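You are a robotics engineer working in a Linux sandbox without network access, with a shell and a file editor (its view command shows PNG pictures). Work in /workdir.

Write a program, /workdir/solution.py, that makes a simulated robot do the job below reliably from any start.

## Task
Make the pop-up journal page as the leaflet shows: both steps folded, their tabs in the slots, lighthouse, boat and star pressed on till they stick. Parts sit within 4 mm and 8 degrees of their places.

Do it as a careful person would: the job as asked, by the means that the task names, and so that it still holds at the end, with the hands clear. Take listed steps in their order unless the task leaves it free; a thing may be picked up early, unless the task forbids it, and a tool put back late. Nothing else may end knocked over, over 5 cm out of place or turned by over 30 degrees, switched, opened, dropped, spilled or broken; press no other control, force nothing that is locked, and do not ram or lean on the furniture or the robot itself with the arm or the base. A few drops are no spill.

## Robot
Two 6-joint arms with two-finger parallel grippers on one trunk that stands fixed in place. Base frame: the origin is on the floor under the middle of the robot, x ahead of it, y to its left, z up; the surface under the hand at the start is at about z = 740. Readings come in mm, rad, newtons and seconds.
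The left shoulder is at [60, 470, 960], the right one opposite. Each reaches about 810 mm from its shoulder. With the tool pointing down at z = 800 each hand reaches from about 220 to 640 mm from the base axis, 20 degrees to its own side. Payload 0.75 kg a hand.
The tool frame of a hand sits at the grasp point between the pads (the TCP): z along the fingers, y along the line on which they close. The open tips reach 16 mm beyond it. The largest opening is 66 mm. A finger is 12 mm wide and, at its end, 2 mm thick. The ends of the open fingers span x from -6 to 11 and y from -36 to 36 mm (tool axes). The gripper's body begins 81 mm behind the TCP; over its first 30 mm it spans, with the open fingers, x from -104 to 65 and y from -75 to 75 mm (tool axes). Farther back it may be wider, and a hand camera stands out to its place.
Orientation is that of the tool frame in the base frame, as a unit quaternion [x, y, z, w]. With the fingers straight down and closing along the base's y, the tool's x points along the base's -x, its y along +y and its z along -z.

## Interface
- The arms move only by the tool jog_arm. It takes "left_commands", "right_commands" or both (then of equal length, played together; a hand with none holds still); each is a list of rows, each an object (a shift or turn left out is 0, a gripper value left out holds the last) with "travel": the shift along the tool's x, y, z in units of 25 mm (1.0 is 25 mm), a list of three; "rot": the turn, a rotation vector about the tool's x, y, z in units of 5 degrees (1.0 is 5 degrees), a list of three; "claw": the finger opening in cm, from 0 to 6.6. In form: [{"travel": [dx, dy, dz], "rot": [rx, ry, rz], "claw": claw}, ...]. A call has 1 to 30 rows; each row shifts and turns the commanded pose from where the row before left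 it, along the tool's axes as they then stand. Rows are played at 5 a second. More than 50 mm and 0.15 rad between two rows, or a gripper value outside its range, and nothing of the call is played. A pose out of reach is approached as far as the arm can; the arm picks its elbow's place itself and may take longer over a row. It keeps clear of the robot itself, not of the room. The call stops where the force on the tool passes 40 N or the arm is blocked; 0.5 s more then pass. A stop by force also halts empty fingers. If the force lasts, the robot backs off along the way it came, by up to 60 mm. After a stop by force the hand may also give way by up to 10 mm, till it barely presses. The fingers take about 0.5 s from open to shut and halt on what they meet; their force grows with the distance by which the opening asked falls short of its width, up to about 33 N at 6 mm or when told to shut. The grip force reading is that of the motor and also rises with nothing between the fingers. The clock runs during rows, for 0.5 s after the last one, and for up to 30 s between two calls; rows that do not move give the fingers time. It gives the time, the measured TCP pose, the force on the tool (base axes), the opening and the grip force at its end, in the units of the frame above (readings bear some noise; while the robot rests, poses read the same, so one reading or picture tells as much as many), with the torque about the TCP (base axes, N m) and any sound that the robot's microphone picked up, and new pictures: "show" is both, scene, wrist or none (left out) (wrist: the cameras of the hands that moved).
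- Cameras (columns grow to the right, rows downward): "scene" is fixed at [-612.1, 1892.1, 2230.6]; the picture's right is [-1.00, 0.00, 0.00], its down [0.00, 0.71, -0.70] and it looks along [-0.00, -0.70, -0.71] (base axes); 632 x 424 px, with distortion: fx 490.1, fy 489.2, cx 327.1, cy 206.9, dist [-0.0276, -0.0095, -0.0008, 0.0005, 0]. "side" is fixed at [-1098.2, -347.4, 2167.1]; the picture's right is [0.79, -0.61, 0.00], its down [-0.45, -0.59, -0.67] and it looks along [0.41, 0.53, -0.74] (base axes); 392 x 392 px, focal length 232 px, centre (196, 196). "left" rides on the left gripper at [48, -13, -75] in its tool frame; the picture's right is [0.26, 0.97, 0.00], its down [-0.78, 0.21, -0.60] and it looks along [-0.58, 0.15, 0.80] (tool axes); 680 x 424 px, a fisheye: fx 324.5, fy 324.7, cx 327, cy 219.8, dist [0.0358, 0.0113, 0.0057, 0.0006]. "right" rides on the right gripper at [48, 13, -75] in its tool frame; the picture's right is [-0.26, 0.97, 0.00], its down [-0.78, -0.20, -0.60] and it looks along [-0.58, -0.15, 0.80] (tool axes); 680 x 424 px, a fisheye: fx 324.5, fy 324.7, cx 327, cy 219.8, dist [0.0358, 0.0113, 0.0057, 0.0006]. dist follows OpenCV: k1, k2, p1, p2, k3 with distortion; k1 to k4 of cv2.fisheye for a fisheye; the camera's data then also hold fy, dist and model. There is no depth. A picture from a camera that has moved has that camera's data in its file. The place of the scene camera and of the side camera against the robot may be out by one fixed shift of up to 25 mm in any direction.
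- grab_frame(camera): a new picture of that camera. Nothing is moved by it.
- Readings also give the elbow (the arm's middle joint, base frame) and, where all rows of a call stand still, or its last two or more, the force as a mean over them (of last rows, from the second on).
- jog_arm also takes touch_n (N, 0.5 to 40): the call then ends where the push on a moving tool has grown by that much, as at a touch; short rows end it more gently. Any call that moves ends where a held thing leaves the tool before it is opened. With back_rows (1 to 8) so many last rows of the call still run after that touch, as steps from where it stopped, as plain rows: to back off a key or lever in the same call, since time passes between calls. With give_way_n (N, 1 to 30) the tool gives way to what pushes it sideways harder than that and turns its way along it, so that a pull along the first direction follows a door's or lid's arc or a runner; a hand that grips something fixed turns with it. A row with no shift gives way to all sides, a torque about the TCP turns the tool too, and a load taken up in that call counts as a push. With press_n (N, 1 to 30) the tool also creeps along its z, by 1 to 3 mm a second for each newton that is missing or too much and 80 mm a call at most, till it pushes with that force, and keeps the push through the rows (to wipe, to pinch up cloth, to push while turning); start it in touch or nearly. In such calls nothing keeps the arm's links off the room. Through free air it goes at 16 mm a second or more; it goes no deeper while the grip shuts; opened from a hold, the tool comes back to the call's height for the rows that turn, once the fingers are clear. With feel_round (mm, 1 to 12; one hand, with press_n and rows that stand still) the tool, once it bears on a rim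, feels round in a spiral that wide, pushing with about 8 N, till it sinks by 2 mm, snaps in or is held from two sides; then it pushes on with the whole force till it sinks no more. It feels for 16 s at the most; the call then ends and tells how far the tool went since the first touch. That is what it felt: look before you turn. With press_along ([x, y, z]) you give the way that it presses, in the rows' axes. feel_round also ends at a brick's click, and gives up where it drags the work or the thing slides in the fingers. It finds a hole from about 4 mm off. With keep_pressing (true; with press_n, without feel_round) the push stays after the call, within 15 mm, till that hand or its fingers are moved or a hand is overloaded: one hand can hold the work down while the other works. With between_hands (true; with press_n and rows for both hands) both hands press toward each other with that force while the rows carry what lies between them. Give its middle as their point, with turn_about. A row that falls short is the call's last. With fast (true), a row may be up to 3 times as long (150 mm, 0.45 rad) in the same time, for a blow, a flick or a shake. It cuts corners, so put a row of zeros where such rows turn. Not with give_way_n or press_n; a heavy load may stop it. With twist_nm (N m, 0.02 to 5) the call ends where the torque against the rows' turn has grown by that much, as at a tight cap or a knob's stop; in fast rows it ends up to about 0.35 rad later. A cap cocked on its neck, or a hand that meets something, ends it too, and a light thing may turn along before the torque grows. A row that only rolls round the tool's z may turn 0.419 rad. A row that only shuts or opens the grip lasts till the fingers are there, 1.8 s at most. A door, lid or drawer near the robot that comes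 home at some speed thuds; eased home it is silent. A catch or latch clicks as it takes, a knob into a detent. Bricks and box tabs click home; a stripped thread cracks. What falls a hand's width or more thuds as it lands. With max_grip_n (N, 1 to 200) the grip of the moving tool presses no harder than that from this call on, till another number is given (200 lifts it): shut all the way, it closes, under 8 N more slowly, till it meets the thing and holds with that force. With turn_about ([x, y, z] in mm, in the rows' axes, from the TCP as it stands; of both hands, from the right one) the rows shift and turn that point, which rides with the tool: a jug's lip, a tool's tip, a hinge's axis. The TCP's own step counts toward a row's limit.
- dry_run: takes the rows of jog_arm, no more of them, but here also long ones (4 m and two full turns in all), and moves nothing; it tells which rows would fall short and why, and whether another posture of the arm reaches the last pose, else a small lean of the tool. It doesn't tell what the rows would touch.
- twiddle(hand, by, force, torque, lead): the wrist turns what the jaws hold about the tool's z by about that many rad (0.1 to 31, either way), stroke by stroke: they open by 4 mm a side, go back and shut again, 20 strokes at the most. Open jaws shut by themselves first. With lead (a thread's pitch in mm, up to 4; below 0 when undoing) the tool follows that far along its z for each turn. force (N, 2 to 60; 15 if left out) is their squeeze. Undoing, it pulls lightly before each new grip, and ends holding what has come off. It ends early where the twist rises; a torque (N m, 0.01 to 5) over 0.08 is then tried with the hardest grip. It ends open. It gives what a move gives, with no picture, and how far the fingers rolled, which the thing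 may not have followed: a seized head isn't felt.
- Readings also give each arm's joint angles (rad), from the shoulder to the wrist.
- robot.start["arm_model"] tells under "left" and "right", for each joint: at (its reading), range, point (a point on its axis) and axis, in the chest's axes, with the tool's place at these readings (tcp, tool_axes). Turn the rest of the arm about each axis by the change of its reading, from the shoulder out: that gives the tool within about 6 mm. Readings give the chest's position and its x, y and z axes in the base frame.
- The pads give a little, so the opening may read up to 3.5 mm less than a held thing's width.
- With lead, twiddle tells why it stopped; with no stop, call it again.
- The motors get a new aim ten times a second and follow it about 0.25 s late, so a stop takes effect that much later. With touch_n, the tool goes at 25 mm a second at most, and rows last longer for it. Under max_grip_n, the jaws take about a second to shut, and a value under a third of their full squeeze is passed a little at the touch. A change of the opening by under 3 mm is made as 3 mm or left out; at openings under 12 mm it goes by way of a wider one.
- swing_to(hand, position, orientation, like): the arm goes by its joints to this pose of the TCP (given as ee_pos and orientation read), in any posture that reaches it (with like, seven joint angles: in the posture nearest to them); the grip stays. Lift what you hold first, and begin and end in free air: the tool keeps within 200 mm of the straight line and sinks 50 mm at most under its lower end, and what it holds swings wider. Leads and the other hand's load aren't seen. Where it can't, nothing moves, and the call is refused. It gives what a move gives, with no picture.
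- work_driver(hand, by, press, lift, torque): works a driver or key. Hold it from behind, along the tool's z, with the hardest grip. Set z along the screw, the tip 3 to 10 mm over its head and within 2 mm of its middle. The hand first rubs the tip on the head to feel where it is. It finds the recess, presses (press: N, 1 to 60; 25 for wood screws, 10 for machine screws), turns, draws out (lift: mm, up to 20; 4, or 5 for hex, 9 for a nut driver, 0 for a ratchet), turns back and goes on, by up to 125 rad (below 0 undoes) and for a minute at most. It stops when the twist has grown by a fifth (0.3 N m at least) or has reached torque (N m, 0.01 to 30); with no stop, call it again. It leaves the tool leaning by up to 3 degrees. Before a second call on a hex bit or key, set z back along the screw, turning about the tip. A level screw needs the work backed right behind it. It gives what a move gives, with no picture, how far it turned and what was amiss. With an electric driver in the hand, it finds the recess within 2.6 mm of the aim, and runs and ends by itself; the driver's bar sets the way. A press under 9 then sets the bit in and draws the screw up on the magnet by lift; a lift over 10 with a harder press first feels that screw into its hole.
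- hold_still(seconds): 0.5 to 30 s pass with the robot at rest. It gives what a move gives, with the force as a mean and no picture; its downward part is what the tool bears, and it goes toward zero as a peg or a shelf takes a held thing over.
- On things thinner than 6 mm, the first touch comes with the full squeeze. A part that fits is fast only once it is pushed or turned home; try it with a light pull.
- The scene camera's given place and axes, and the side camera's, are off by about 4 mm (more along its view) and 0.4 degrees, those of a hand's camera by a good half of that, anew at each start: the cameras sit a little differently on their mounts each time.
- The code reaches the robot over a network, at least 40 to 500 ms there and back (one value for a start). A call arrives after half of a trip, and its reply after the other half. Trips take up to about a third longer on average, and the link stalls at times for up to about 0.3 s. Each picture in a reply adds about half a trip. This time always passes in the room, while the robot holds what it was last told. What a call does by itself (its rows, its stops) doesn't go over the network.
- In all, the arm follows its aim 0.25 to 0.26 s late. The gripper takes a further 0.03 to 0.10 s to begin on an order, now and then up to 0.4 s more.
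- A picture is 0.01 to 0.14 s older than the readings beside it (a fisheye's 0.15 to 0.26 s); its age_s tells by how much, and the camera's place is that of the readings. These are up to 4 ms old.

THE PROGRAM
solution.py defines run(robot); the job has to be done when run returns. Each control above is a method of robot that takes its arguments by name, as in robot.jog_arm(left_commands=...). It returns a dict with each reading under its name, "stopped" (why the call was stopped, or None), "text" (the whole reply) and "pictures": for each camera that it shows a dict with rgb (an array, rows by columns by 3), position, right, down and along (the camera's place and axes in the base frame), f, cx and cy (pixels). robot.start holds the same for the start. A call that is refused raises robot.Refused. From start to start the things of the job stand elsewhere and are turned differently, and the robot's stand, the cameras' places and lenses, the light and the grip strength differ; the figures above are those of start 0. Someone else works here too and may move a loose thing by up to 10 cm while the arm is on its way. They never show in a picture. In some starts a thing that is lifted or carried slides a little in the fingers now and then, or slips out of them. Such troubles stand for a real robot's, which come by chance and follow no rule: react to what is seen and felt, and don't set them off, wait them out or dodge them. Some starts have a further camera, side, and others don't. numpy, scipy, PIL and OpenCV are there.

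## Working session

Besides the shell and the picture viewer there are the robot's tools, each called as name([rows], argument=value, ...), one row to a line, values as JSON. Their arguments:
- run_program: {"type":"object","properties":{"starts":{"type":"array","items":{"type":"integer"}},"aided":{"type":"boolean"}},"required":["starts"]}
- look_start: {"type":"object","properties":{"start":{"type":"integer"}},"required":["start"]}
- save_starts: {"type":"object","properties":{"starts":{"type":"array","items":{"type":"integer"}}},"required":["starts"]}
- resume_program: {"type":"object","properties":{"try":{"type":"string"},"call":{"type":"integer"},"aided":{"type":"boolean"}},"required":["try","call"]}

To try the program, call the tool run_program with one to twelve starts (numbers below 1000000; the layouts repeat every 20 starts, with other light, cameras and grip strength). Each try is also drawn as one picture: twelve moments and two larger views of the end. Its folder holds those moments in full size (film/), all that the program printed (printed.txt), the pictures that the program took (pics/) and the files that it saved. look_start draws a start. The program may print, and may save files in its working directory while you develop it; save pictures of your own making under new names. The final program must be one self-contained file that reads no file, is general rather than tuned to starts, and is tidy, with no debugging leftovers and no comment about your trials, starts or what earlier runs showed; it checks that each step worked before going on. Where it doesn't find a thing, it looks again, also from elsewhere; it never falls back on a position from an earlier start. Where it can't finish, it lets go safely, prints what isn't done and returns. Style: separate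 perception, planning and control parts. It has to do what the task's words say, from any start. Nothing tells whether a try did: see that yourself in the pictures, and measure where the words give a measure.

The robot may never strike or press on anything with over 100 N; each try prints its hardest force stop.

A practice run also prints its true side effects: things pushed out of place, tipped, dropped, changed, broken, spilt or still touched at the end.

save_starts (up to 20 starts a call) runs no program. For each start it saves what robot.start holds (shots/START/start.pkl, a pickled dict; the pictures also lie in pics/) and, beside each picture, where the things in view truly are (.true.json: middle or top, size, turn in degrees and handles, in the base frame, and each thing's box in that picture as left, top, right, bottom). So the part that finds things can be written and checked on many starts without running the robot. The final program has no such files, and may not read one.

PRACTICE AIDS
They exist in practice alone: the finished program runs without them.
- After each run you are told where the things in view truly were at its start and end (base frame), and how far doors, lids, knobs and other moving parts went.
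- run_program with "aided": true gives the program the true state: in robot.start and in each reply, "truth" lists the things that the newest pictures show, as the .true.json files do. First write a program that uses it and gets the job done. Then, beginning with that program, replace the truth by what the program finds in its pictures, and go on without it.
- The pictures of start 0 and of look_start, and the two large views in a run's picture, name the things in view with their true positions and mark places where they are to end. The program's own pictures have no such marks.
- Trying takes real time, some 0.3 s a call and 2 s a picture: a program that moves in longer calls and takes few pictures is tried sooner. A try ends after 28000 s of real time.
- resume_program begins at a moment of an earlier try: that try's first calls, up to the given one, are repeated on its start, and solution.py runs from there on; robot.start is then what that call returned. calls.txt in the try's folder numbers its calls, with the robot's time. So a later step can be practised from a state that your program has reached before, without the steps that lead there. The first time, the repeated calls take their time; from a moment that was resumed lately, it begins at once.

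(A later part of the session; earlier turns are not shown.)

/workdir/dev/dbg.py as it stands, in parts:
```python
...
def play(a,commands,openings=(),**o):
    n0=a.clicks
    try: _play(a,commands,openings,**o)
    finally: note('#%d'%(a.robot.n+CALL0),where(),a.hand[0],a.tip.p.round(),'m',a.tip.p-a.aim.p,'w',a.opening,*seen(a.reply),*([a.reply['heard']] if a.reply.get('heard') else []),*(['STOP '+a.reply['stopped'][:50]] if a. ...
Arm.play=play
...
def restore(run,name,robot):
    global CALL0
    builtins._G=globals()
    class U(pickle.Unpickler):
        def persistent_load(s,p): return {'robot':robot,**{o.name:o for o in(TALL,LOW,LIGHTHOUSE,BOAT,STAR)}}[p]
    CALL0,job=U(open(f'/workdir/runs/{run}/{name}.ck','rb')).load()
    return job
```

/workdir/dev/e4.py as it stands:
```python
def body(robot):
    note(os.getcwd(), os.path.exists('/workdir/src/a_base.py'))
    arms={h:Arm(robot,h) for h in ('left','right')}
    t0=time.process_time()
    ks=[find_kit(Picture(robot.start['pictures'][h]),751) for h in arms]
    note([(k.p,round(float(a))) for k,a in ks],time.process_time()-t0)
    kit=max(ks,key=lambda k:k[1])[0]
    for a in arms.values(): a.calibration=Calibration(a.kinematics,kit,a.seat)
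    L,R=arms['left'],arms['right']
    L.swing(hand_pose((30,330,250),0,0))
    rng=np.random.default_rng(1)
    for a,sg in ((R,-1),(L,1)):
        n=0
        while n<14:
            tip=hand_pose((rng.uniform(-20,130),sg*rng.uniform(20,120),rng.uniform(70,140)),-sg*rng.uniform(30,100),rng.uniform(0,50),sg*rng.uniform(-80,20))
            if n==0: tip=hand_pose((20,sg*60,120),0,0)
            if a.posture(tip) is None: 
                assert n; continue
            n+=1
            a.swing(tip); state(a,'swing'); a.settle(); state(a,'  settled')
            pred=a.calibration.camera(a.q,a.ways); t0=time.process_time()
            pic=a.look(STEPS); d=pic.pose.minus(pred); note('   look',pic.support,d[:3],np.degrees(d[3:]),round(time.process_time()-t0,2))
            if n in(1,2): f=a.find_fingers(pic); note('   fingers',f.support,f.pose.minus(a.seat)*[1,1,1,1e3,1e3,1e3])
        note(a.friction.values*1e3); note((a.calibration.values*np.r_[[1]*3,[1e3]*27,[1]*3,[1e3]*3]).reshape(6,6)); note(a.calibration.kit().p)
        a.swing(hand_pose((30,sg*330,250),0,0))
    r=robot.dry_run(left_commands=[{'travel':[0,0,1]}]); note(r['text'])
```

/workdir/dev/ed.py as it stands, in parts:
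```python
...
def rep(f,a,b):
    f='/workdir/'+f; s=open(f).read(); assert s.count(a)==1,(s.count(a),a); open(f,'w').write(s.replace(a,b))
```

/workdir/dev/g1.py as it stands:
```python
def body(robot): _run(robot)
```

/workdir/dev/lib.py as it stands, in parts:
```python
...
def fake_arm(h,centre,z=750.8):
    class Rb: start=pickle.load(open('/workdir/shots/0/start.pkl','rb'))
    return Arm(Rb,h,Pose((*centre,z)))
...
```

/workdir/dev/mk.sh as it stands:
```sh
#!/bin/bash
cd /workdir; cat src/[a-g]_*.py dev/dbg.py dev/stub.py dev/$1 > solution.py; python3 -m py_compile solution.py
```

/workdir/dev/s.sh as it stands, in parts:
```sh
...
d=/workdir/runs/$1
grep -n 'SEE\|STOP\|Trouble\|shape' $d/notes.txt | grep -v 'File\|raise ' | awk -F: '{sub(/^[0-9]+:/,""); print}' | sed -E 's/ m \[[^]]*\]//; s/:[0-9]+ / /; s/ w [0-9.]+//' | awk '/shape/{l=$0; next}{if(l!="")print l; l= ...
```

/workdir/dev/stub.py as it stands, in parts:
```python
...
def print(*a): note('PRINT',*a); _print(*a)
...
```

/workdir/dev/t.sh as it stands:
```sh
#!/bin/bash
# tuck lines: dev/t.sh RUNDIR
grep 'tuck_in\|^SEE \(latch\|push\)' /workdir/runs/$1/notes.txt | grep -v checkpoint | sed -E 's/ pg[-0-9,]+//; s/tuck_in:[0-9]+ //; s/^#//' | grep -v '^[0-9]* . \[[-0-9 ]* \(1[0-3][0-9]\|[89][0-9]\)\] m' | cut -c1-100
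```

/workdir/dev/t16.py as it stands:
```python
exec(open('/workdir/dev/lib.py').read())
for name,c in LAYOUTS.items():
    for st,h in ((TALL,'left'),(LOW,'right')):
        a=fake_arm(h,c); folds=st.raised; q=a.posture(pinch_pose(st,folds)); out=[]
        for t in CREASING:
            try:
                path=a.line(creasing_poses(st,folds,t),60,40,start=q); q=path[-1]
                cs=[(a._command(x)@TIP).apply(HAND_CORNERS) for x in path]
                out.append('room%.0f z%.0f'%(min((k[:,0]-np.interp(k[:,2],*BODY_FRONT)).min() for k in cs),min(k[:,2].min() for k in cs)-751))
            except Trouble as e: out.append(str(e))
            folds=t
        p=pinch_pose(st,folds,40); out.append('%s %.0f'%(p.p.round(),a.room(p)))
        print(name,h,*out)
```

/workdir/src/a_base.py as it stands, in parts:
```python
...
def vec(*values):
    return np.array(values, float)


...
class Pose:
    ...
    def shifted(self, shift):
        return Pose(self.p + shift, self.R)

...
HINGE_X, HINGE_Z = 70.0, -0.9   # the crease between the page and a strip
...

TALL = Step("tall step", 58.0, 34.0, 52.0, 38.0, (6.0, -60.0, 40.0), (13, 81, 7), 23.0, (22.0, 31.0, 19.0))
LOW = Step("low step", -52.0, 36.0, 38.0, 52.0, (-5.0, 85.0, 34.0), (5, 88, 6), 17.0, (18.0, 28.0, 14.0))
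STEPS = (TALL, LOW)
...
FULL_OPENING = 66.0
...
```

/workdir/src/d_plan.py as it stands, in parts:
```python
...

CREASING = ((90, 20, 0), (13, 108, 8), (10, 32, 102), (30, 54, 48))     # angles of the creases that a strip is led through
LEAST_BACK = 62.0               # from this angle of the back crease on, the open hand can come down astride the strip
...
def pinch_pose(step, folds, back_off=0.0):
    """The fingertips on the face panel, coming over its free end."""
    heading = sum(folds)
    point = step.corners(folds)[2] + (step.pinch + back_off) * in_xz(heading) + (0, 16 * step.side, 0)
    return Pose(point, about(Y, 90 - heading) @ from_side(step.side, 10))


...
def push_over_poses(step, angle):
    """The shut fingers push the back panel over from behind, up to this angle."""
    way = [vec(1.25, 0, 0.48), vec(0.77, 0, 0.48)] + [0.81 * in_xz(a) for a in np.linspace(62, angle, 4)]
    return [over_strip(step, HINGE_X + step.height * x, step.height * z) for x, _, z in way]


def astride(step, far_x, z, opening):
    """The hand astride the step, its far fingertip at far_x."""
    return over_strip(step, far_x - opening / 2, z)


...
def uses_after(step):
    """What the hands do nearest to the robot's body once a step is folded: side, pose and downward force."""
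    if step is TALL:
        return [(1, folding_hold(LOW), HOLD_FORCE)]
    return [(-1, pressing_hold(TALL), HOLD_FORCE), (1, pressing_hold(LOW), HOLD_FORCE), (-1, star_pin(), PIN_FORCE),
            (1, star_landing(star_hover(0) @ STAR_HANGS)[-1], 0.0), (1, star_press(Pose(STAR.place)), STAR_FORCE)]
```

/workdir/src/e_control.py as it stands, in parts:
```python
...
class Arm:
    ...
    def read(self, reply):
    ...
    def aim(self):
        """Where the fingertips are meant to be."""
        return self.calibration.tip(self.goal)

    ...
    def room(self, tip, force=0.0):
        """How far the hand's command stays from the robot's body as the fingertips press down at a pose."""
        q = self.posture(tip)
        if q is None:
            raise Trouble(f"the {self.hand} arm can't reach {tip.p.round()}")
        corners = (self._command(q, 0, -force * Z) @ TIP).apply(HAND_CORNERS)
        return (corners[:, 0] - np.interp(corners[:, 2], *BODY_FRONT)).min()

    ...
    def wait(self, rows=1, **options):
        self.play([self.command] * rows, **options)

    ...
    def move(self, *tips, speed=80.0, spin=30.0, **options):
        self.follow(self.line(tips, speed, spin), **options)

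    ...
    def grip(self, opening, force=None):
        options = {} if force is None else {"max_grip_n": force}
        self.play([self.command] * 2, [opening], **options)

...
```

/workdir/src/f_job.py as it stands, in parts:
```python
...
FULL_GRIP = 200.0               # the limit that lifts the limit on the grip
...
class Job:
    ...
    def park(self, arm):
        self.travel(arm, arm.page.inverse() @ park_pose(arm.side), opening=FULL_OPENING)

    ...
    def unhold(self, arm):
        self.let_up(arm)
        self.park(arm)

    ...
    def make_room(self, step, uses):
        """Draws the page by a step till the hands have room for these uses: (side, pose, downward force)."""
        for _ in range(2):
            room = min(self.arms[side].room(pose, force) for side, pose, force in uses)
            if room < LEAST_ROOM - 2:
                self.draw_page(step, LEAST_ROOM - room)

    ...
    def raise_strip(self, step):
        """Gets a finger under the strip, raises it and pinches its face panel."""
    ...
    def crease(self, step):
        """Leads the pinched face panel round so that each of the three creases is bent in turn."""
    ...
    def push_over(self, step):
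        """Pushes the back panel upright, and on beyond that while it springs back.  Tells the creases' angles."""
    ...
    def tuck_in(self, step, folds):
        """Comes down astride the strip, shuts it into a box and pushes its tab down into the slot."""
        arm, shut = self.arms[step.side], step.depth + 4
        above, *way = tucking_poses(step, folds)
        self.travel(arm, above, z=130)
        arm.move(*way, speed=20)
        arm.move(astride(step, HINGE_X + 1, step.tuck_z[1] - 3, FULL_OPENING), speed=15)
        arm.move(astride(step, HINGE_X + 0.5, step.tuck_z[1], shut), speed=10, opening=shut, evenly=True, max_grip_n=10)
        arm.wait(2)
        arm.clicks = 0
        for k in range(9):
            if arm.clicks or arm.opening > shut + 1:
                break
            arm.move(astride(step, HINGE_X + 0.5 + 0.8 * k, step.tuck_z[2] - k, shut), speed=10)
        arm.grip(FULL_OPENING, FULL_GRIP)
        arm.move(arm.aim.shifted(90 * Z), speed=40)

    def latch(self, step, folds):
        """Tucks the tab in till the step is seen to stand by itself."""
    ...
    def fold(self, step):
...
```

```bash
cd /workdir && for s in 1 2; do echo "== $s"; grep ' crease:' runs/056_start$s/notes.txt | sed -E 's/ pg[-0-9,]+//; s/crease:[0-9]+ //; s/ tab.*//' | cut -c1-90;  dev/t.sh 056_start$s | head -16; done; for s in 9 13 8; do echo == $s; dev/t.sh 056_start$s | head -8; done; echo == 5; dev/t.sh 056_start5
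```

```text
== 1
#51 l [48 75 107] m [-1.5 1.3 -1.7] w 0.9 [90 24 -4]
#52 l [86 76 61] m [-0.8 1.7 -0.5] w 0.9 [14 110 4]
#53 l [128 76 44] m [-2.8 1.9 -2.9] w 0.9 [2 50 91]
#54 l [103 76 80] m [-0.4 1.6 -0.4] w 0.9 [30 56 46]
#55 l [102 74 80] m [-1.3 0.1 -0.3] w 50.3 [28 56 45]
#56 l [75 76 109] m [-2 1.6 -0.6] w 50.3 [28 56 45]
SEE push_over tall [28 79 -25] 0.64 true [28 70 43]
SEE push_over tall [67 56 41] 0.9 true [68 57 40]
77 l [41 67 21] m [3 -0.8 -0.6] w 66.0 [86 93 50] tab [1.3 10.6]
78 l [41 67 28] m [2.6 -1.4 0.3] w 66.0 [88 88 51] tab [-2.3 15.3]
79 l [50 67 30] m [0.9 -1.2 -0.7] w 44.5 [89 90 77] tab [20.8 0.1]
80 l [50 67 30] m [0.9 -1.3 -0.7] w 44.3 [89 90 78] tab [21.2 0.1]
81 l [51 67 30] m [1.8 -1.2 -0.7] w 66.0 [85 92 57] tab [5.7 10.2]
SEE latch tall [67 112 91] 0.34 true [68 71 45]
SEE latch tall [67 72 46] 0.84 true [68 71 45]
91 l [40 70 21] m [1.6 1.7 -1.4] w 66.0 [88 93 50] tab [-0.2 9.3]
92 l [39 68 28] m [1.3 -0.3 -0.1] w 66.0 [89 88 50] tab [-3.4 14.8]
93 l [48 67 30] m [-1.4 -0.7 -1 ] w 49.0 [88 98 55] tab [8.6 0.4]
94 l [48 67 30] m [-1.3 -0.7 -1 ] w 49.0 [88 98 55] tab [8.7 0.4]
95 l [49 68 30] m [-0.1 -0.2 -0.7] w 65.9 [85 94 51] tab [3 10.9]
SEE latch tall [68 112 91] 0.34 true [68 71 45]
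SEE latch tall [67 72 46] 0.87 true [68 71 45]
== 2
#53 l [50 74 107] m [1 0.2 -1.5] w 0.8 [86 27 -4]
#54 l [87 75 61] m [0.8 0.7 -0.1] w 0.8 [13 108 8]
#55 l [128 75 45] m [-2.7 0.6 -2.3] w 0.8 [4 46 93]
#56 l [104 74 80] m [-0 0.4 0 ] w 0.8 [30 54 48]
#57 l [104 74 82] m [0.9 -0.4 1.5] w 50.4 [27 54 47]
#58 l [75 74 109] m [-1.5 -0 -1 ] w 50.4 [27 54 47]
SEE push_over tall [29 81 -29] 0.6 true [30 63 46]
SEE push_over tall [67 50 45] 1.0 true [68 52 43]
79 l [39 68 23] m [1.3 -0.3 1.4] w 65.8 [90 87 55] tab [-0.5 12 ]
80 l [39 68 28] m [0.8 0.5 -0.3] w 65.8 [90 84 55] tab [-2.9 14.9]
81 l [49 69 31] m [-0.5 0.6 -0.1] w 45.5 [90 90 74] tab [17.8 0.2]
82 l [49 69 31] m [-0.1 0.6 0.1] w 44.7 [89 90 76] tab [19.5 0.1]
83 l [51 68 31] m [1.2 0.5 0.3] w 65.8 [84 89 60] tab [6 12.8]
SEE latch tall [67 111 92] 0.37 true [68 64 47]
SEE latch tall [66 66 47] 0.87 true [68 64 47]
93 l [39 67 21] m [0.9 -1.3 -0.7] w 65.8 [90 88 54] tab [-0.4 9.9]
94 l [39 67 28] m [0.9 -0.9 -0.2] w 65.8 [90 84 54] tab [-2.9 14.9]
95 l [47 66 30] m [-2.2 -1.7 -1.4] w 48.1 [90 93 65] tab [11.8 0.1]
96 l [48 66 30] m [-1.8 -1.8 -1.2] w 47.6 [90 92 66] tab [12.5 0.2]
97 l [49 66 30] m [-0 -2.4 -0.8] w 65.8 [86 90 58] tab [4.5 11 ]
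SEE latch tall [67 111 91] 0.37 true [68 64 47]
SEE latch tall [67 66 48] 0.87 true [68 64 47]
== 9
SEE push_over tall [29 86 -31] 0.76 true [28 72 40]
SEE push_over tall [66 61 39] 0.87 true [68 59 39]
77 l [39 69 22] m [1.4 1 0.1] w 66.0 [88 93 47] tab [-1.4 10.2]
78 l [39 69 26] m [1.3 0.6 -2.3] w 66.0 [89 90 47] tab [-3.6 12.6]
79 l [49 69 31] m [-0.9 1.1 -0.2] w 48.3 [88 98 56] tab [9.3 0.4]
80 l [49 69 31] m [-0.7 1.1 -0.3] w 48.3 [88 98 56] tab [9.6 0.4]
81 l [51 69 31] m [1 1 0.1] w 66.0 [83 95 51] tab [3.6 12.2]
SEE latch tall [85 94 86] 0.08 true [68 73 44]
== 13
SEE push_over tall [41 60 78] 0.34 true [27 73 44]
SEE push_over tall [67 62 40] 0.87 true [68 60 40]
77 l [39 67 23] m [1.5 -0.9 0.5] w 66.0 [90 91 48] tab [-2.8 9.7]
78 l [39 67 27] m [0.6 -0.6 -0.6] w 66.0 [92 87 48] tab [-6 13]
79 l [49 67 31] m [-0.6 -0.7 0.4] w 48.5 [88 99 52] tab [7.1 0.4]
80 l [49 67 31] m [-0.2 -0.6 0.3] w 48.5 [88 100 52] tab [7.3 0.3]
81 l [50 68 32] m [0.5 -0.4 0.7] w 65.3 [82 95 50] tab [2.7 14.2]
SEE latch tall [68 111 92] 0.37 true [68 74 45]
== 8
SEE push_over tall [30 81 -29] 0.56 true [30 66 45]
SEE push_over tall [67 52 44] 1.0 true [68 53 42]
78 l [38 68 22] m [0.5 -0.2 0.1] w 65.9 [90 88 54] tab [-0.5 11.2]
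79 l [37 67 27] m [-0.5 -0.8 -1.1] w 65.9 [92 83 54] tab [-4.1 13.9]
80 l [47 67 30] m [-2.2 -1.3 -0.7] w 48.2 [89 94 62] tab [10.6 0.4]
81 l [47 67 30] m [-2 -1.3 -0.7] w 48.2 [89 95 62] tab [10.8 0.3]
82 l [48 67 30] m [-1.3 -0.9 -0.6] w 65.9 [86 91 55] tab [3.4 11.7]
SEE latch tall [86 92 89] 0.08 true [68 67 47]
== 5
SEE push_over tall [33 58 82] 0.52 true [32 58 44]
SEE push_over tall [68 50 44] 0.97 true [69 47 44]
78 l [39 69 22] m [0.8 1 -0.2] w 65.8 [89 85 58] tab [1 12.2]
79 l [39 69 27] m [0.7 0.7 -0.8] w 65.8 [89 82 58] tab [-0.9 15.8]
80 l [50 69 31] m [0.4 1 -0.5] w 43.1 [89 89 82] tab [24.1 0.1]
81 l [50 69 31] m [0.7 1 -0.4] w 42.9 [89 89 83] tab [24.8 0 ]
82 l [52 67 24] m [2.2 -1.1 4.6] w 43.6 [86 92 82] tab [26.4 -0 ]
83 l [51 70 19] m [1.5 2.3 -0.5] w 65.6 [85 92 67] tab [13.6 5 ]
SEE latch tall [69 111 92] 0.34 true [70 58 47]
SEE latch tall [68 60 48] 0.87 true [70 58 47]
93 l [39 68 22] m [1.3 0.5 -0.4] w 65.6 [89 86 58] tab [1.7 12 ]
94 l [39 67 27] m [1.1 -0.8 -0.6] w 65.6 [89 83 58] tab [-0.5 16.1]
95 l [50 69 29] m [0.8 0.6 -1.6] w 40.9 [91 85 92] tab [29.9 1 ]
96 l [51 69 29] m [1.2 0.7 -1.6] w 40.7 [90 86 92] tab [30.2 1 ]
97 l [52 69 20] m [2 0.7 0.7] w 40.7 [89 90 90] tab [31.3 -1 ] click
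98 l [50 70 18] m [0.8 1.5 -1 ] w 65.6 [89 90 90] tab [31.3 -1 ]
SEE latch tall [89 89 89] 0.87 true [89 90 90]
SEE push_over low [69 46 67] 0.65 true [70 55 43]
173 r [44 -61 20] m [5.7 1 2.2] w 66.0 [80 91 71] tab [7 9.5]
174 r [41 -63 23] m [2.9 -0.7 -2.4] w 66.0 [85 84 74] tab [4.2 12.4]
175 r [43 -63 26] m [0.4 -1.1 -2.2] w 55.9 [90 74 98] tab [14.1 12.9]
176 r [43 -63 26] m [0.6 -1.1 -1.7] w 55.9 [90 74 98] tab [14.2 13.3]
177 r [44 -62 13] m [1.7 -0.2 -1 ] w 55.4 [88 90 88] tab [16.4 -0.2]
178 r [45 -61 12] m [1.3 0.6 -1.3] w 55.7 [88 90 89] tab [17.2 0 ]
179 r [45 -61 12] m [0.6 0.9 -0.2] w 55.7 [88 90 89] tab [17.3 0 ]
180 r [45 -61 10] m [-0.1 1.1 -0.8] w 55.7 [88 91 88] tab [17.2 -0.7] click
181 r [47 -60 11] m [2.2 1.8 -0.4] w 65.6 [88 91 88] tab [17.2 -0.7]
SEE latch low [88 90 87] 0.96 true [88 91 88]
```

```bash
cd /workdir && grep -n -A22 'def tuck_in\|def tuck(' old/src2/f_job.py | head -50; grep -n -A12 'def tucking_poses' old/src2/d_plan.py; for r in runs/05[1-4]_start*; do echo "== $r"; dev/t.sh $(basename $r) | grep -v '^SEE' | awk '{print}' | head -4; done 2>/dev/null | head -60; grep 'checkpoint latch' runs/056*/notes.txt
```

```text
182:    def tuck_in(self, step):
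183-        arm, h = self.arms[step.side], step.height
184-        corners = step.corners(self.folds)
185-        clear = corners[1][0] + 7
186-        self.travel(arm, astride(step, clear + 4, corners[:, 2].max() + 10, FULL_OPENING), z=130)
187-        for x, z in ((clear, h + 15), (clear, h), (clear - 2, 0.8 * h), (HINGE_X + 9, 0.65 * h), (HINGE_X + 3, 0.54 * h),
188-                     (HINGE_X + 1, 0.42 * h), (HINGE_X + 1, 0.3 * h)):
189-            arm.move(astride(step, x, z, FULL_OPENING), speed=20)
190-        shut = step.depth + 4
191-        arm.move(astride(step, HINGE_X + 0.5, 0.6 * h, shut), speed=15, opening=shut, evenly=True)
192-        arm.move(astride(step, HINGE_X + 0.5, 0.6 * h - 11, shut), speed=10)
193-        for k in range(1, 9):
194-            arm.move(astride(step, HINGE_X + 0.5 + 0.8 * k, 0.6 * h - 11 - k, shut), speed=10)
195-            if arm.clicks:
196-                break
197-        arm.clicks = 0
198-        arm.grip(FULL_OPENING)
199-        arm.move(arm.aim.shifted((0, 0, 90)), speed=40)
200-
201-    def fold(self, step):
202-        self.hold(step)
203-        self.raise_strip(step)
204-        self.crease(step)
== runs/051_start0
== runs/052_start0
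== runs/053_start0
== runs/054_start1
80 l [64 68 67] m [0.1 -0.2 0.2] w 65.7 [66 79 44] tab [8.3 61 ]
81 l [63 68 52] m [-0.2 0.3 -0.3] w 65.7 [64 91 50] tab [9.9 39 ]
82 l [62 68 42] m [0.1 0.2 0.3] w 65.7 [67 98 50] tab [10.4 25.3]
83 l [46 69 35] m [0.3 1.3 0.9] w 65.7 [81 91 50] tab [1.1 20.4]
== runs/054_start2
== runs/054_start3
80 l [64 69 65] m [0.8 1.2 -1.6] w 65.9 [66 82 40] tab [6.3 58.7]
81 l [63 69 52] m [0.1 0.6 0 ] w 65.9 [66 93 44] tab [6.9 39.7]
82 l [60 68 41] m [-0.7 0.3 -0.5] w 65.9 [70 100 44] tab [6.9 24.4]
83 l [47 69 33] m [1.2 0.7 -0.4] w 65.9 [82 95 44] tab [-0.7 17.4]
== runs/054_start4
81 l [62 69 66] m [-0.4 0.8 -1.4] w 66.0 [69 82 36] tab [3.2 59.7]
82 l [61 69 51] m [-0.8 0.5 -0.6] w 66.0 [68 94 41] tab [4.4 38.2]
83 l [60 69 41] m [-0.3 0.6 -1 ] w 66.0 [71 102 41] tab [5.4 22.9]
84 l [46 69 33] m [0.1 1.1 -0.6] w 66.0 [85 95 41] tab [-3.3 15.5]
== runs/054_start6
79 l [62 67 67] m [-0.1 -1.4 0.1] w 66.1 [68 80 38] tab [4.8 61.9]
80 l [61 67 52] m [-0.6 -1.3 -0.3] w 66.1 [66 93 44] tab [6.3 39.9]
81 l [61 67 42] m [1.5 -0.6 0.7] w 66.1 [67 100 45] tab [8.3 26.7]
82 l [48 69 33] m [2.5 0.7 -1.1] w 66.1 [81 96 45] tab [0.7 17.2]
== runs/054_start9
runs/056_start1/notes.txt:checkpoint latch.tall 72
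runs/056_start13/notes.txt:checkpoint latch.tall 72
runs/056_start2/notes.txt:checkpoint latch.tall 74
runs/056_start5/notes.txt:checkpoint latch.tall 73
runs/056_start5/notes.txt:checkpoint latch.low 169
runs/056_start8/notes.txt:checkpoint latch.tall 73
runs/056_start9/notes.txt:checkpoint latch.tall 72
```

```bash
cd /workdir && for r in runs/054_start{1,3,4,6}; do echo "== $r"; dev/t.sh $(basename $r) | grep -v '^SEE' | awk '{split($0,a,"w "); if (a[2]+0<64 && !p) {print prev; print; p=1} else if (a[2]+0>64) p=0; prev=$0}' | head -8; done 2>/dev/null
```

```text
== runs/054_start1
86 l [37 69 16] m [-1.1 0.9 0.2] w 65.7 [97 90 50] tab [-3 1.9]
88 r [5 -57 3] m [5.1 1.9 -0.2] w 0.0 [90 83 95] tab [30.1 2.5]
167 r [42 -62 16] m [4.4 -0.4 4.2] w 66.0 [81 106 41] tab [-1.8 0.6]
168 r [42 -63 22] m [-0.4 -0.7 -1.2] w 58.0 [89 91 74] tab [7.5 0.2]
== runs/054_start3
86 l [37 69 15] m [-0.9 0.7 -0.8] w 65.9 [96 97 40] tab [-5 0.6]
88 r [9 -55 3] m [3.8 4.5 0 ] w 0.0 [90 83 94] tab [29.6 3.1]
170 r [42 -62 15] m [3.8 0.1 3.9] w 65.9 [82 105 43] tab [-1.5 0.6]
172 l [-3 78 3] m [2.9 -3.5 0.4] w 0.0 [89 88 89] tab [16.5 0.5]
== runs/054_start4
87 l [37 69 15] m [-0.8 1 -0.8] w 66.0 [96 97 40] tab [-4.8 0.5]
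89 r [9 -52 3] m [4.5 4.6 0.1] w 0.0 [90 84 94] tab [30.4 1.9]
168 r [42 -63 15] m [3.6 -0.6 3.9] w 66.0 [83 104 43] tab [-1.7 0.5]
170 l [-1 78 3] m [4.6 -2.9 0.2] w 0.0 [88 89 88] tab [15.7 0.4]
== runs/054_start6
85 l [40 69 16] m [2.3 1.2 0.5] w 66.1 [94 96 44] tab [-1.5 1 ]
86 l [52 70 30] m [3 2.2 -1.2] w 40.9 [89 83 95] tab [30.4 3.7]
152 r [42 -61 15] m [4.3 1.2 3.7] w 66.1 [81 110 33] tab [-3.5 0.7]
153 r [39 -62 17] m [-3.1 0.3 -5.5] w 62.6 [86 99 52] tab [-0.8 0.4]
158 r [49 -61 14] m [3.6 0.8 6.2] w 64.7 [68 123 26] tab [1.9 0.8]
160 l [-2 78 3] m [3.6 -2.9 0.3] w 0.0 [70 138 -13] tab [-0.8 0.9]
```

```bash
cd /workdir && for r in 055_start1 056_start1 056_start5; do echo == $r; grep ' push_over:' runs/$r/notes.txt | sed -E 's/ pg[-0-9,]+//; s/push_over:[0-9]+ //; s/ tab.*//; s/ w [0-9.]+//' | awk '{print}' | head -12| grep -v ' 1[0-9][0-9]\] m' | cut -c1-90; done;  grep ' push_over:.* r ' runs/056_start5/notes.txt | sed -E 's/ pg[-0-9,]+//; s/push_over:[0-9]+ //; s/ tab.*//; s/ w [0-9.]+//'; grep ' crease:.* r ' runs/056_start5/notes.txt | sed -E 's/ pg[-0-9,]+//; s/ tab.*//; s/ w [0-9.]+//'
```

```text
== 055_start1
#61 l [136 71 24] m [1.1 2.7 -0.8] [32 54 27]
#62 l [72 66 41] m [0.3 -1.5 -1.6] [95 54 27]
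#63 l [119 65 37] m [-1.1 -2.9 -0.2] [46 54 27]
#66 l [48 133 84] m [-1.6 -0.2 -1.3] [45 53 27]
#67 l [48 133 83] m [-1.8 0 -1.6] [45 53 27]
#69 l [134 69 24] m [-1 0.9 -0.7] [44 54 30]
#70 l [44 69 31] m [2.3 0.6 0.1] [134 52 32]
#71 l [121 68 36] m [0.7 0.1 -1.6] [68 51 32]
== 056_start1
#58 l [134 69 25] m [-0.6 0.8 0.4] [12 79 45]
#59 l [73 69 43] m [1.9 0.8 0.8] [55 129 43]
#60 l [120 69 36] m [0.6 0.5 -0.7] [16 89 43]
#63 l [52 134 84] m [2 1.2 -0.9] [28 70 43]
#64 l [52 134 83] m [1.9 1.4 -1.7] [28 70 43]
#66 l [136 68 24] m [0.6 -0.1 -1.2] [28 70 43]
#67 l [45 69 32] m [3 0.9 1.1] [132 50 40]
#68 l [119 68 37] m [-0.5 0 0.3] [68 56 40]
== 056_start5
#59 l [136 69 24] m [1.4 0.9 -1.2] [15 76 44]
#60 l [85 68 53] m [13.5 -0.3 10.5] [75 72 44]
#61 l [119 67 37] m [-1.2 -0.9 0.1] [41 64 44]
#64 l [49 132 84] m [-1.3 -0.6 -0.5] [32 58 44]
#65 l [49 133 84] m [-1.3 -0.5 -0.8] [32 58 44]
#67 l [136 69 24] m [0.9 0.8 -0.9] [32 58 44]
#68 l [44 69 33] m [2.1 0.7 1.2] [133 47 44]
#69 l [119 68 37] m [-0.5 0.3 -0.1] [69 46 44]
#161 r [120 -62 129] m [2 -0.3 0.6] [26 54 43]
#162 r [118 -64 19] m [1 -2.4 1 ] [22 78 43]
#163 r [82 -63 39] m [11.1 -0.6 7.8] [73 65 43]
#164 r [113 -62 28] m [-1.3 -0.1 0.8] [53 55 43]
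#165 r [125 -62 128] m [0.5 0 0.7] [70 55 43]
#166 r [125 -62 131] m [0.8 0.2 0.5] [70 55 43]
#167 r [49 -127 129] m [-1.4 -0.3 -0.6] [70 55 43]
#168 r [52 -126 85] m [2 1.3 -0 ] [70 55 43]
#169 r [52 -126 85] m [1.8 1.1 -0.3] [70 55 43]
#155 crease:175 r [48 -68 101] m [1.5 0 -1.1] [82 32 -4]
#156 crease:175 r [69 -68 67] m [-0.4 -0.1 1.9] [15 106 8]
#157 crease:175 r [132 -68 51] m [-0 -0.2 0.4] [11 29 102]
#158 crease:175 r [94 -68 81] m [-3.5 -0.5 -1.6] [26 62 43]
#159 crease:177 r [94 -68 82] m [-3.4 0.4 -0.2] [26 54 43]
#160 crease:178 r [68 -68 112] m [-1.8 0.4 0.1] [26 54 43]
```

```bash
cd /workdir && cat > /tmp/p.py <<'E'
exec(open('/workdir/dev/ed.py').read())
rep('src/d_plan.py','((90, 20, 0), (13, 108, 8), (10, 32, 102), (30, 54, 48))','((13, 108, 8), (10, 32, 102), (76, 36, 28), (40, 53, 45))')
rep('src/d_plan.py','[vec(1.25, 0, 0.48), vec(0.77','[vec(1.4, 0, 0.48), vec(0.77')
rep('src/a_base.py','(22.0, 31.0, 19.0)','(18.0, 30.0, 19.0)')
rep('src/a_base.py','(18.0, 28.0, 14.0)','(17.0, 23.0, 12.0)')
f='src/f_job.py'
rep(f,'''        arm.move(astride(step, HINGE_X + 1, step.tuck_z[1] - 3, FULL_OPENING), speed=15)
''','')
rep(f,'speed=10, opening=shut, evenly=True, max_grip_n=10)\n        arm.wait(2)\n','speed=15, opening=shut, evenly=True)\n')
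rep(f,'''        arm.grip(FULL_OPENING, FULL_GRIP)
        arm.move(arm.aim.shifted(90 * Z), speed=40)''','''        arm.grip(FULL_OPENING)
        arm.move(arm.aim.shifted(90 * Z), speed=40)''')
rep(f,'arm.opening > shut + 1:','arm.opening > shut + 2:')
rep('dev/dbg.py',"'w',a.opening,","'w',a.opening,'g%.0f'%a.reply[a.hand+'_grip_force'],")
E
python3 /tmp/p.py; python3 dev/t16.py | head -4; grep 'checkpoint raise' runs/056_start{1,9}/notes.txt; cat > dev/g5.py <<'E'
def body(robot):
    job=restore('056_start9','raise_strip.tall',robot)
    job.raise_strip(TALL); job.crease(TALL); job.latch(TALL,job.push_over(TALL)); job.unhold(job.arms[-1]); job.make_room(TALL,uses_after(TALL)); job.park(job.arms[1]); job.fold(LOW)
E
dev/mk.sh g5.py
```

```text
0 left room41 z89 room43 z45 room-1 z54 room3 z96 [ 61.  74. 113.] 16
0 right room25 z96 room29 z51 room-5 z59 room-2 z99 [ 54. -68. 114.] 9
2 left room143 z92 room145 z48 room101 z56 room105 z98 [ 61.  74. 113.] 117
2 right room127 z98 room131 z54 room97 z62 room100 z102 [ 54. -68. 114.] 111
runs/056_start1/notes.txt:checkpoint raise_strip.tall 30
runs/056_start9/notes.txt:checkpoint raise_strip.tall 30
```

```bash
cd /workdir && cat > dev/t18.py <<'E'
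exec(open('/workdir/dev/lib.py').read())
for st,h in ((TALL,'left'),(LOW,'right')):
    for c in ((252,30),(252,-70)):
        a=fake_arm(h,c)
        print(h,c,[(f,round(a.room(pinch_pose(st,f)))) for f in ((90,20,0),(66,36,28),(70,34,24),(60,36,28),(55,36,28),(80,30,20),(35,53,42),(40,50,38))],round(a.room(pinch_pose(st,(35,53,42),40))))
E
python3 dev/t18.py
```

```text
left (252, 30) [((90, 20, 0), 49), ((66, 36, 28), 31), ((70, 34, 24), 30), ((60, 36, 28), 51), ((55, 36, 28), 68), ((80, 30, 20), 14), ((35, 53, 42), 58), ((40, 50, 38), 58)] 39
left (252, -70) [((90, 20, 0), 49), ((66, 36, 28), 32), ((70, 34, 24), 31), ((60, 36, 28), 52), ((55, 36, 28), 69), ((80, 30, 20), 15), ((35, 53, 42), 59), ((40, 50, 38), 59)] 40
right (252, 30) [((90, 20, 0), 45), ((66, 36, 28), 26), ((70, 34, 24), 25), ((60, 36, 28), 45), ((55, 36, 28), 63), ((80, 30, 20), 10), ((35, 53, 42), 51), ((40, 50, 38), 52)] 33
right (252, -70) [((90, 20, 0), 44), ((66, 36, 28), 25), ((70, 34, 24), 24), ((60, 36, 28), 45), ((55, 36, 28), 62), ((80, 30, 20), 9), ((35, 53, 42), 51), ((40, 50, 38), 51)] 32
```

```bash
cd /workdir && sed -i 's/(76, 36, 28), (40, 53, 45)/(72, 34, 24), (36, 52, 42)/' src/d_plan.py && dev/mk.sh g5.py; cat > dev/f.sh <<'E'
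#!/bin/bash
# folding lines: dev/f.sh RUNDIR
grep ' crease:\| push_over:\| tuck_in:\|^SEE \(latch\|push\)\|Trouble' /workdir/runs/$1/notes.txt | sed -E 's/ pg[-0-9,]+//; s/^#//' | awk '/crease|^SEE|Trouble/{print;next} {split($0,a,"]"); n=split(a[1],b," "); if (b[n]+0<60) print}' | sed -E 's/ (crease|push_over|tuck_in):[0-9]+ / /; s/ g0//' | cut -c1-90
E
chmod +x dev/f.sh
```

```text
(no output)
```

resume_program(try="056_start9", call=30, aided=true)

```text
start 9: the program ran to its end; ended at 390 s after 145 calls; force stops 0; side effects: none; picture: runs/057_start9/film.png
truly, at the start (base frame, mm): gummed lighthouse cutout middle [302.0, 150.0, 796.0], turned -90.0 degrees; gummed boat cutout middle [300.0, -290.0, 783.0], turned -90.0 degrees; gummed paper star middle [400.0, 150.0, 779.0], turned -90.0 degrees; pop-up page low step back middle [341.0, -122.0, 750.0], turned to 0.1 degrees (shut 90.0, open 0.0); pop-up page low step top middle [386.0, -122.0, 750.0], turned to 0.0 degrees (shut 90.0, open 0.0); pop-up page low step face middle [431.0, -122.0, 750.0], turned to 0.0 degrees (shut 90.0, open 0.0); pop-up page tall step back middle [348.0, -12.0, 750.0], turned to 0.1 degrees (shut 90.0, open 0.0); pop-up page tall step top middle [393.0, -12.0, 750.0], turned to 0.0 degrees (shut 90.0, open 0.0); pop-up project board middle [330.0, -70.0, 759.0], turned -90.0 degrees; pop-up page middle [252.0, -70.0, 750.0], turned -90.0 degrees; pop-up page tall step face middle [438.0, -12.0, 750.0], turned to 0.0 degrees (shut 90.0, open 0.0); pop-up leaflet middle [608.0, -65.0, 873.0], turned -90.0 degrees
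truly, at the end (base frame, mm): gummed lighthouse cutout middle [304.0, 150.0, 796.0], turned -90.0 degrees; gummed boat cutout middle [301.0, -290.0, 783.0], turned -90.0 degrees; gummed paper star middle [401.0, 150.0, 779.0], turned -90.0 degrees; pop-up page tall step top middle [348.0, -11.0, 803.0], turned to 91.2 degrees (shut 90.0, open 0.0); pop-up page tall step face middle [328.0, -10.0, 778.0], turned to 87.7 degrees (shut 90.0, open 0.0); pop-up page low step top middle [339.0, -121.0, 788.0], turned to 92.0 degrees (shut 90.0, open 0.0); pop-up page tall step back middle [366.0, -11.0, 776.0], turned to 86.9 degrees (shut 90.0, open 0.0); pop-up page low step face middle [313.0, -120.0, 770.0], turned to 89.6 degrees (shut 90.0, open 0.0); pop-up page low step back middle [364.0, -121.0, 769.0], turned to 87.7 degrees (shut 90.0, open 0.0); cotton cloth middle [498.0, 469.0, 759.0], its own corners [[570.0, 581.0, 755.0], [473.0, 545.0, 741.0], [364.0, 537.0, 741.0], [544.0, 363.0, 741.0]], 31% lying open; pop-up page middle [294.0, -68.0, 750.0], turned -91.0 degrees; pop-up project board middle [331.0, -70.0, 759.0], turned -90.0 degrees
truly, parts that move: pop-up page low step back turns from 90 (shut) to 0 (open) degrees: 0.1 at the start, 0 to 89.6 on the way, 87.7 at the end; pop-up page low step top turns from 90 (shut) to 0 (open) degrees: 0 at the start, 0 to 112.4 on the way, 92 at the end; pop-up page low step face turns from 90 (shut) to 0 (open) degrees: 0 at the start, 0 to 97.6 on the way, 89.6 at the end; pop-up page tall step back turns from 90 (shut) to 0 (open) degrees: 0.1 at the start, 0 to 131.3 on the way, 86.9 at the end; pop-up page tall step top turns from 90 (shut) to 0 (open) degrees: 0 at the start, 0 to 108.4 on the way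, 91.2 at the end; pop-up page tall step face turns from 90 (shut) to 0 (open) degrees: 0 at the start, 0 to 93.9 on the way, 87.7 at the end
```

```bash
cd /workdir && dev/f.sh $(ls runs | tail -1)
```

```text
51 l [88 75 61] m [1.3 0.9 -0.5] w 0.9 g20 [15 108 5] tab [66.2 86 ]
52 l [129 75 46] m [-1.8 0.7 -1 ] w 1.2 g20 [3 52 87] tab [101.5 65 ]
53 l [60 75 99] m [-0.7 0.8 -3.7] w 0.9 g20 [71 43 15] tab [37.5 123.9]
54 l [100 75 86] m [0.9 1.3 0.4] w 0.9 g20 [39 52 39] tab [76.9 110.6]
55 l [99 76 85] m [0.7 2.1 -0 ] w 49.8 [34 51 40] tab [87.1 109.6]
56 l [71 75 113] m [-2 0.8 -2.5] w 49.8 [34 51 40] tab [87.1 109.6]
58 l [143 68 24] m [0.3 0.3 -1.4] w 0.0 g16 [34 51 40] tab [87.1 109.6]
59 l [73 69 41] m [1.5 0.6 -1.5] w 0.0 g15 [97 56 40] tab [-21.7 55.7]
60 l [121 67 37] m [1 -0.5 -0.6] w 0.0 g15 [48 56 40] tab [53.1 105.8]
SEE push_over tall [49 55 40] 0.83 true [48 56 40]
66 l [143 68 22] m [0.2 0.3 -2.9] w 0.0 g16 [48 56 40] tab [53.1 105.8]
67 l [46 68 31] m [4.4 -0 0.1] w 0.0 g16 [131 51 40] tab [-41.4 0.7]
68 l [120 69 38] m [0.6 0.6 0.7] w 0.0 g16 [68 50 40] tab [23.2 101.4]
SEE push_over tall [67 49 40] 0.97 true [68 50 40]
77 l [38 69 18] m [0.2 0.6 0.1] w 66.0 [94 88 55] tab [-0.6 6 ]
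79 r [9 -52 3] m [4.4 4.5 0.1] w 0.0 g15 [88 84 93] tab [29.4 3.4]
80 l [52 69 30] m [2.5 1.4 0.1] w 41.4 g1 [88 83 94] tab [29.9 3.7]
81 l [51 71 18] m [1.2 3 -0.7] w 41.7 g1 [90 88 90] tab [29.4 -0.1]
82 l [52 70 16] m [1.6 2.1 -1.9] w 41.4 g1 [88 89 89] tab [30.5 -0 ]
83 l [52 69 16] m [0.9 1.3 -1.3] w 41.4 g1 [87 90 88] tab [30.9 -0.2]
84 l [52 69 15] m [0.3 0.8 -1.4] w 41.4 [87 91 88] tab [31.1 -0.7] click
85 l [52 69 14] m [0.3 0.8 -1.5] w 66.0 [87 91 88] tab [31.1 -0.7]
SEE latch tall [89 89 89] 0.72 true [87 91 88]
127 r [67 -68 63] m [-2.7 0.2 -2.4] w 0.9 g20 [11 112 4] tab [54.2 80.4]
128 r [130 -68 48] m [-2.3 -0.3 -2.5] w 1.2 g20 [3 42 98] tab [113.8 61.5]
129 r [54 -68 94] m [-2.4 0.3 -4.5] w 0.9 g20 [64 50 16] tab [41 110.9]
130 r [91 -68 84] m [-0.5 0.1 -2.1] w 1.2 g20 [32 56 41] tab [78.4 101.3]
131 r [91 -68 84] m [-0.2 0.3 -2.2] w 49.8 [32 56 41] tab [78.4 101.3]
132 r [63 -67 114] m [-2.9 0.7 -3.4] w 49.8 [32 56 41] tab [78.4 101.3]
134 r [121 -63 17] m [-1.9 -0.8 -1.6] w 0.0 g16 [32 61 41] tab [71.5 99 ]
135 r [80 -64 34] m [9.1 -1.5 3.4] w 0.0 g16 [78 60 41] tab [0.2 71.2]
136 r [114 -62 27] m [-0.1 -0.2 -0.4] w 0.0 g16 [78 60 41] tab [0.1 71.1]
SEE push_over low [77 33 37] 0.76 true [78 60 41]
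146 r [43 -62 18] m [4.9 -0.2 0.9] w 66.0 [81 101 53] tab [1.6 2.8]
148 l [-4 77 3] m [1.3 -3.6 0.4] w 0.0 g16 [90 87 92] tab [16.9 1.4]
149 r [45 -62 22] m [2.1 -0.1 -1.1] w 54.3 g1 [89 86 93] tab [17.8 2.3]
150 r [44 -63 12] m [1.8 -1 0.1] w 55.2 g1 [88 92 87] tab [17 -1.6] click
151 r [43 -64 10] m [0.6 -2.2 -1.7] w 66.0 [88 92 87] tab [17 -1.6]
SEE latch low [88 91 86] 1.0 true [88 92 87]
```

```bash
cd /workdir && dev/mk.sh g1.py
```

```text
(no output)
```

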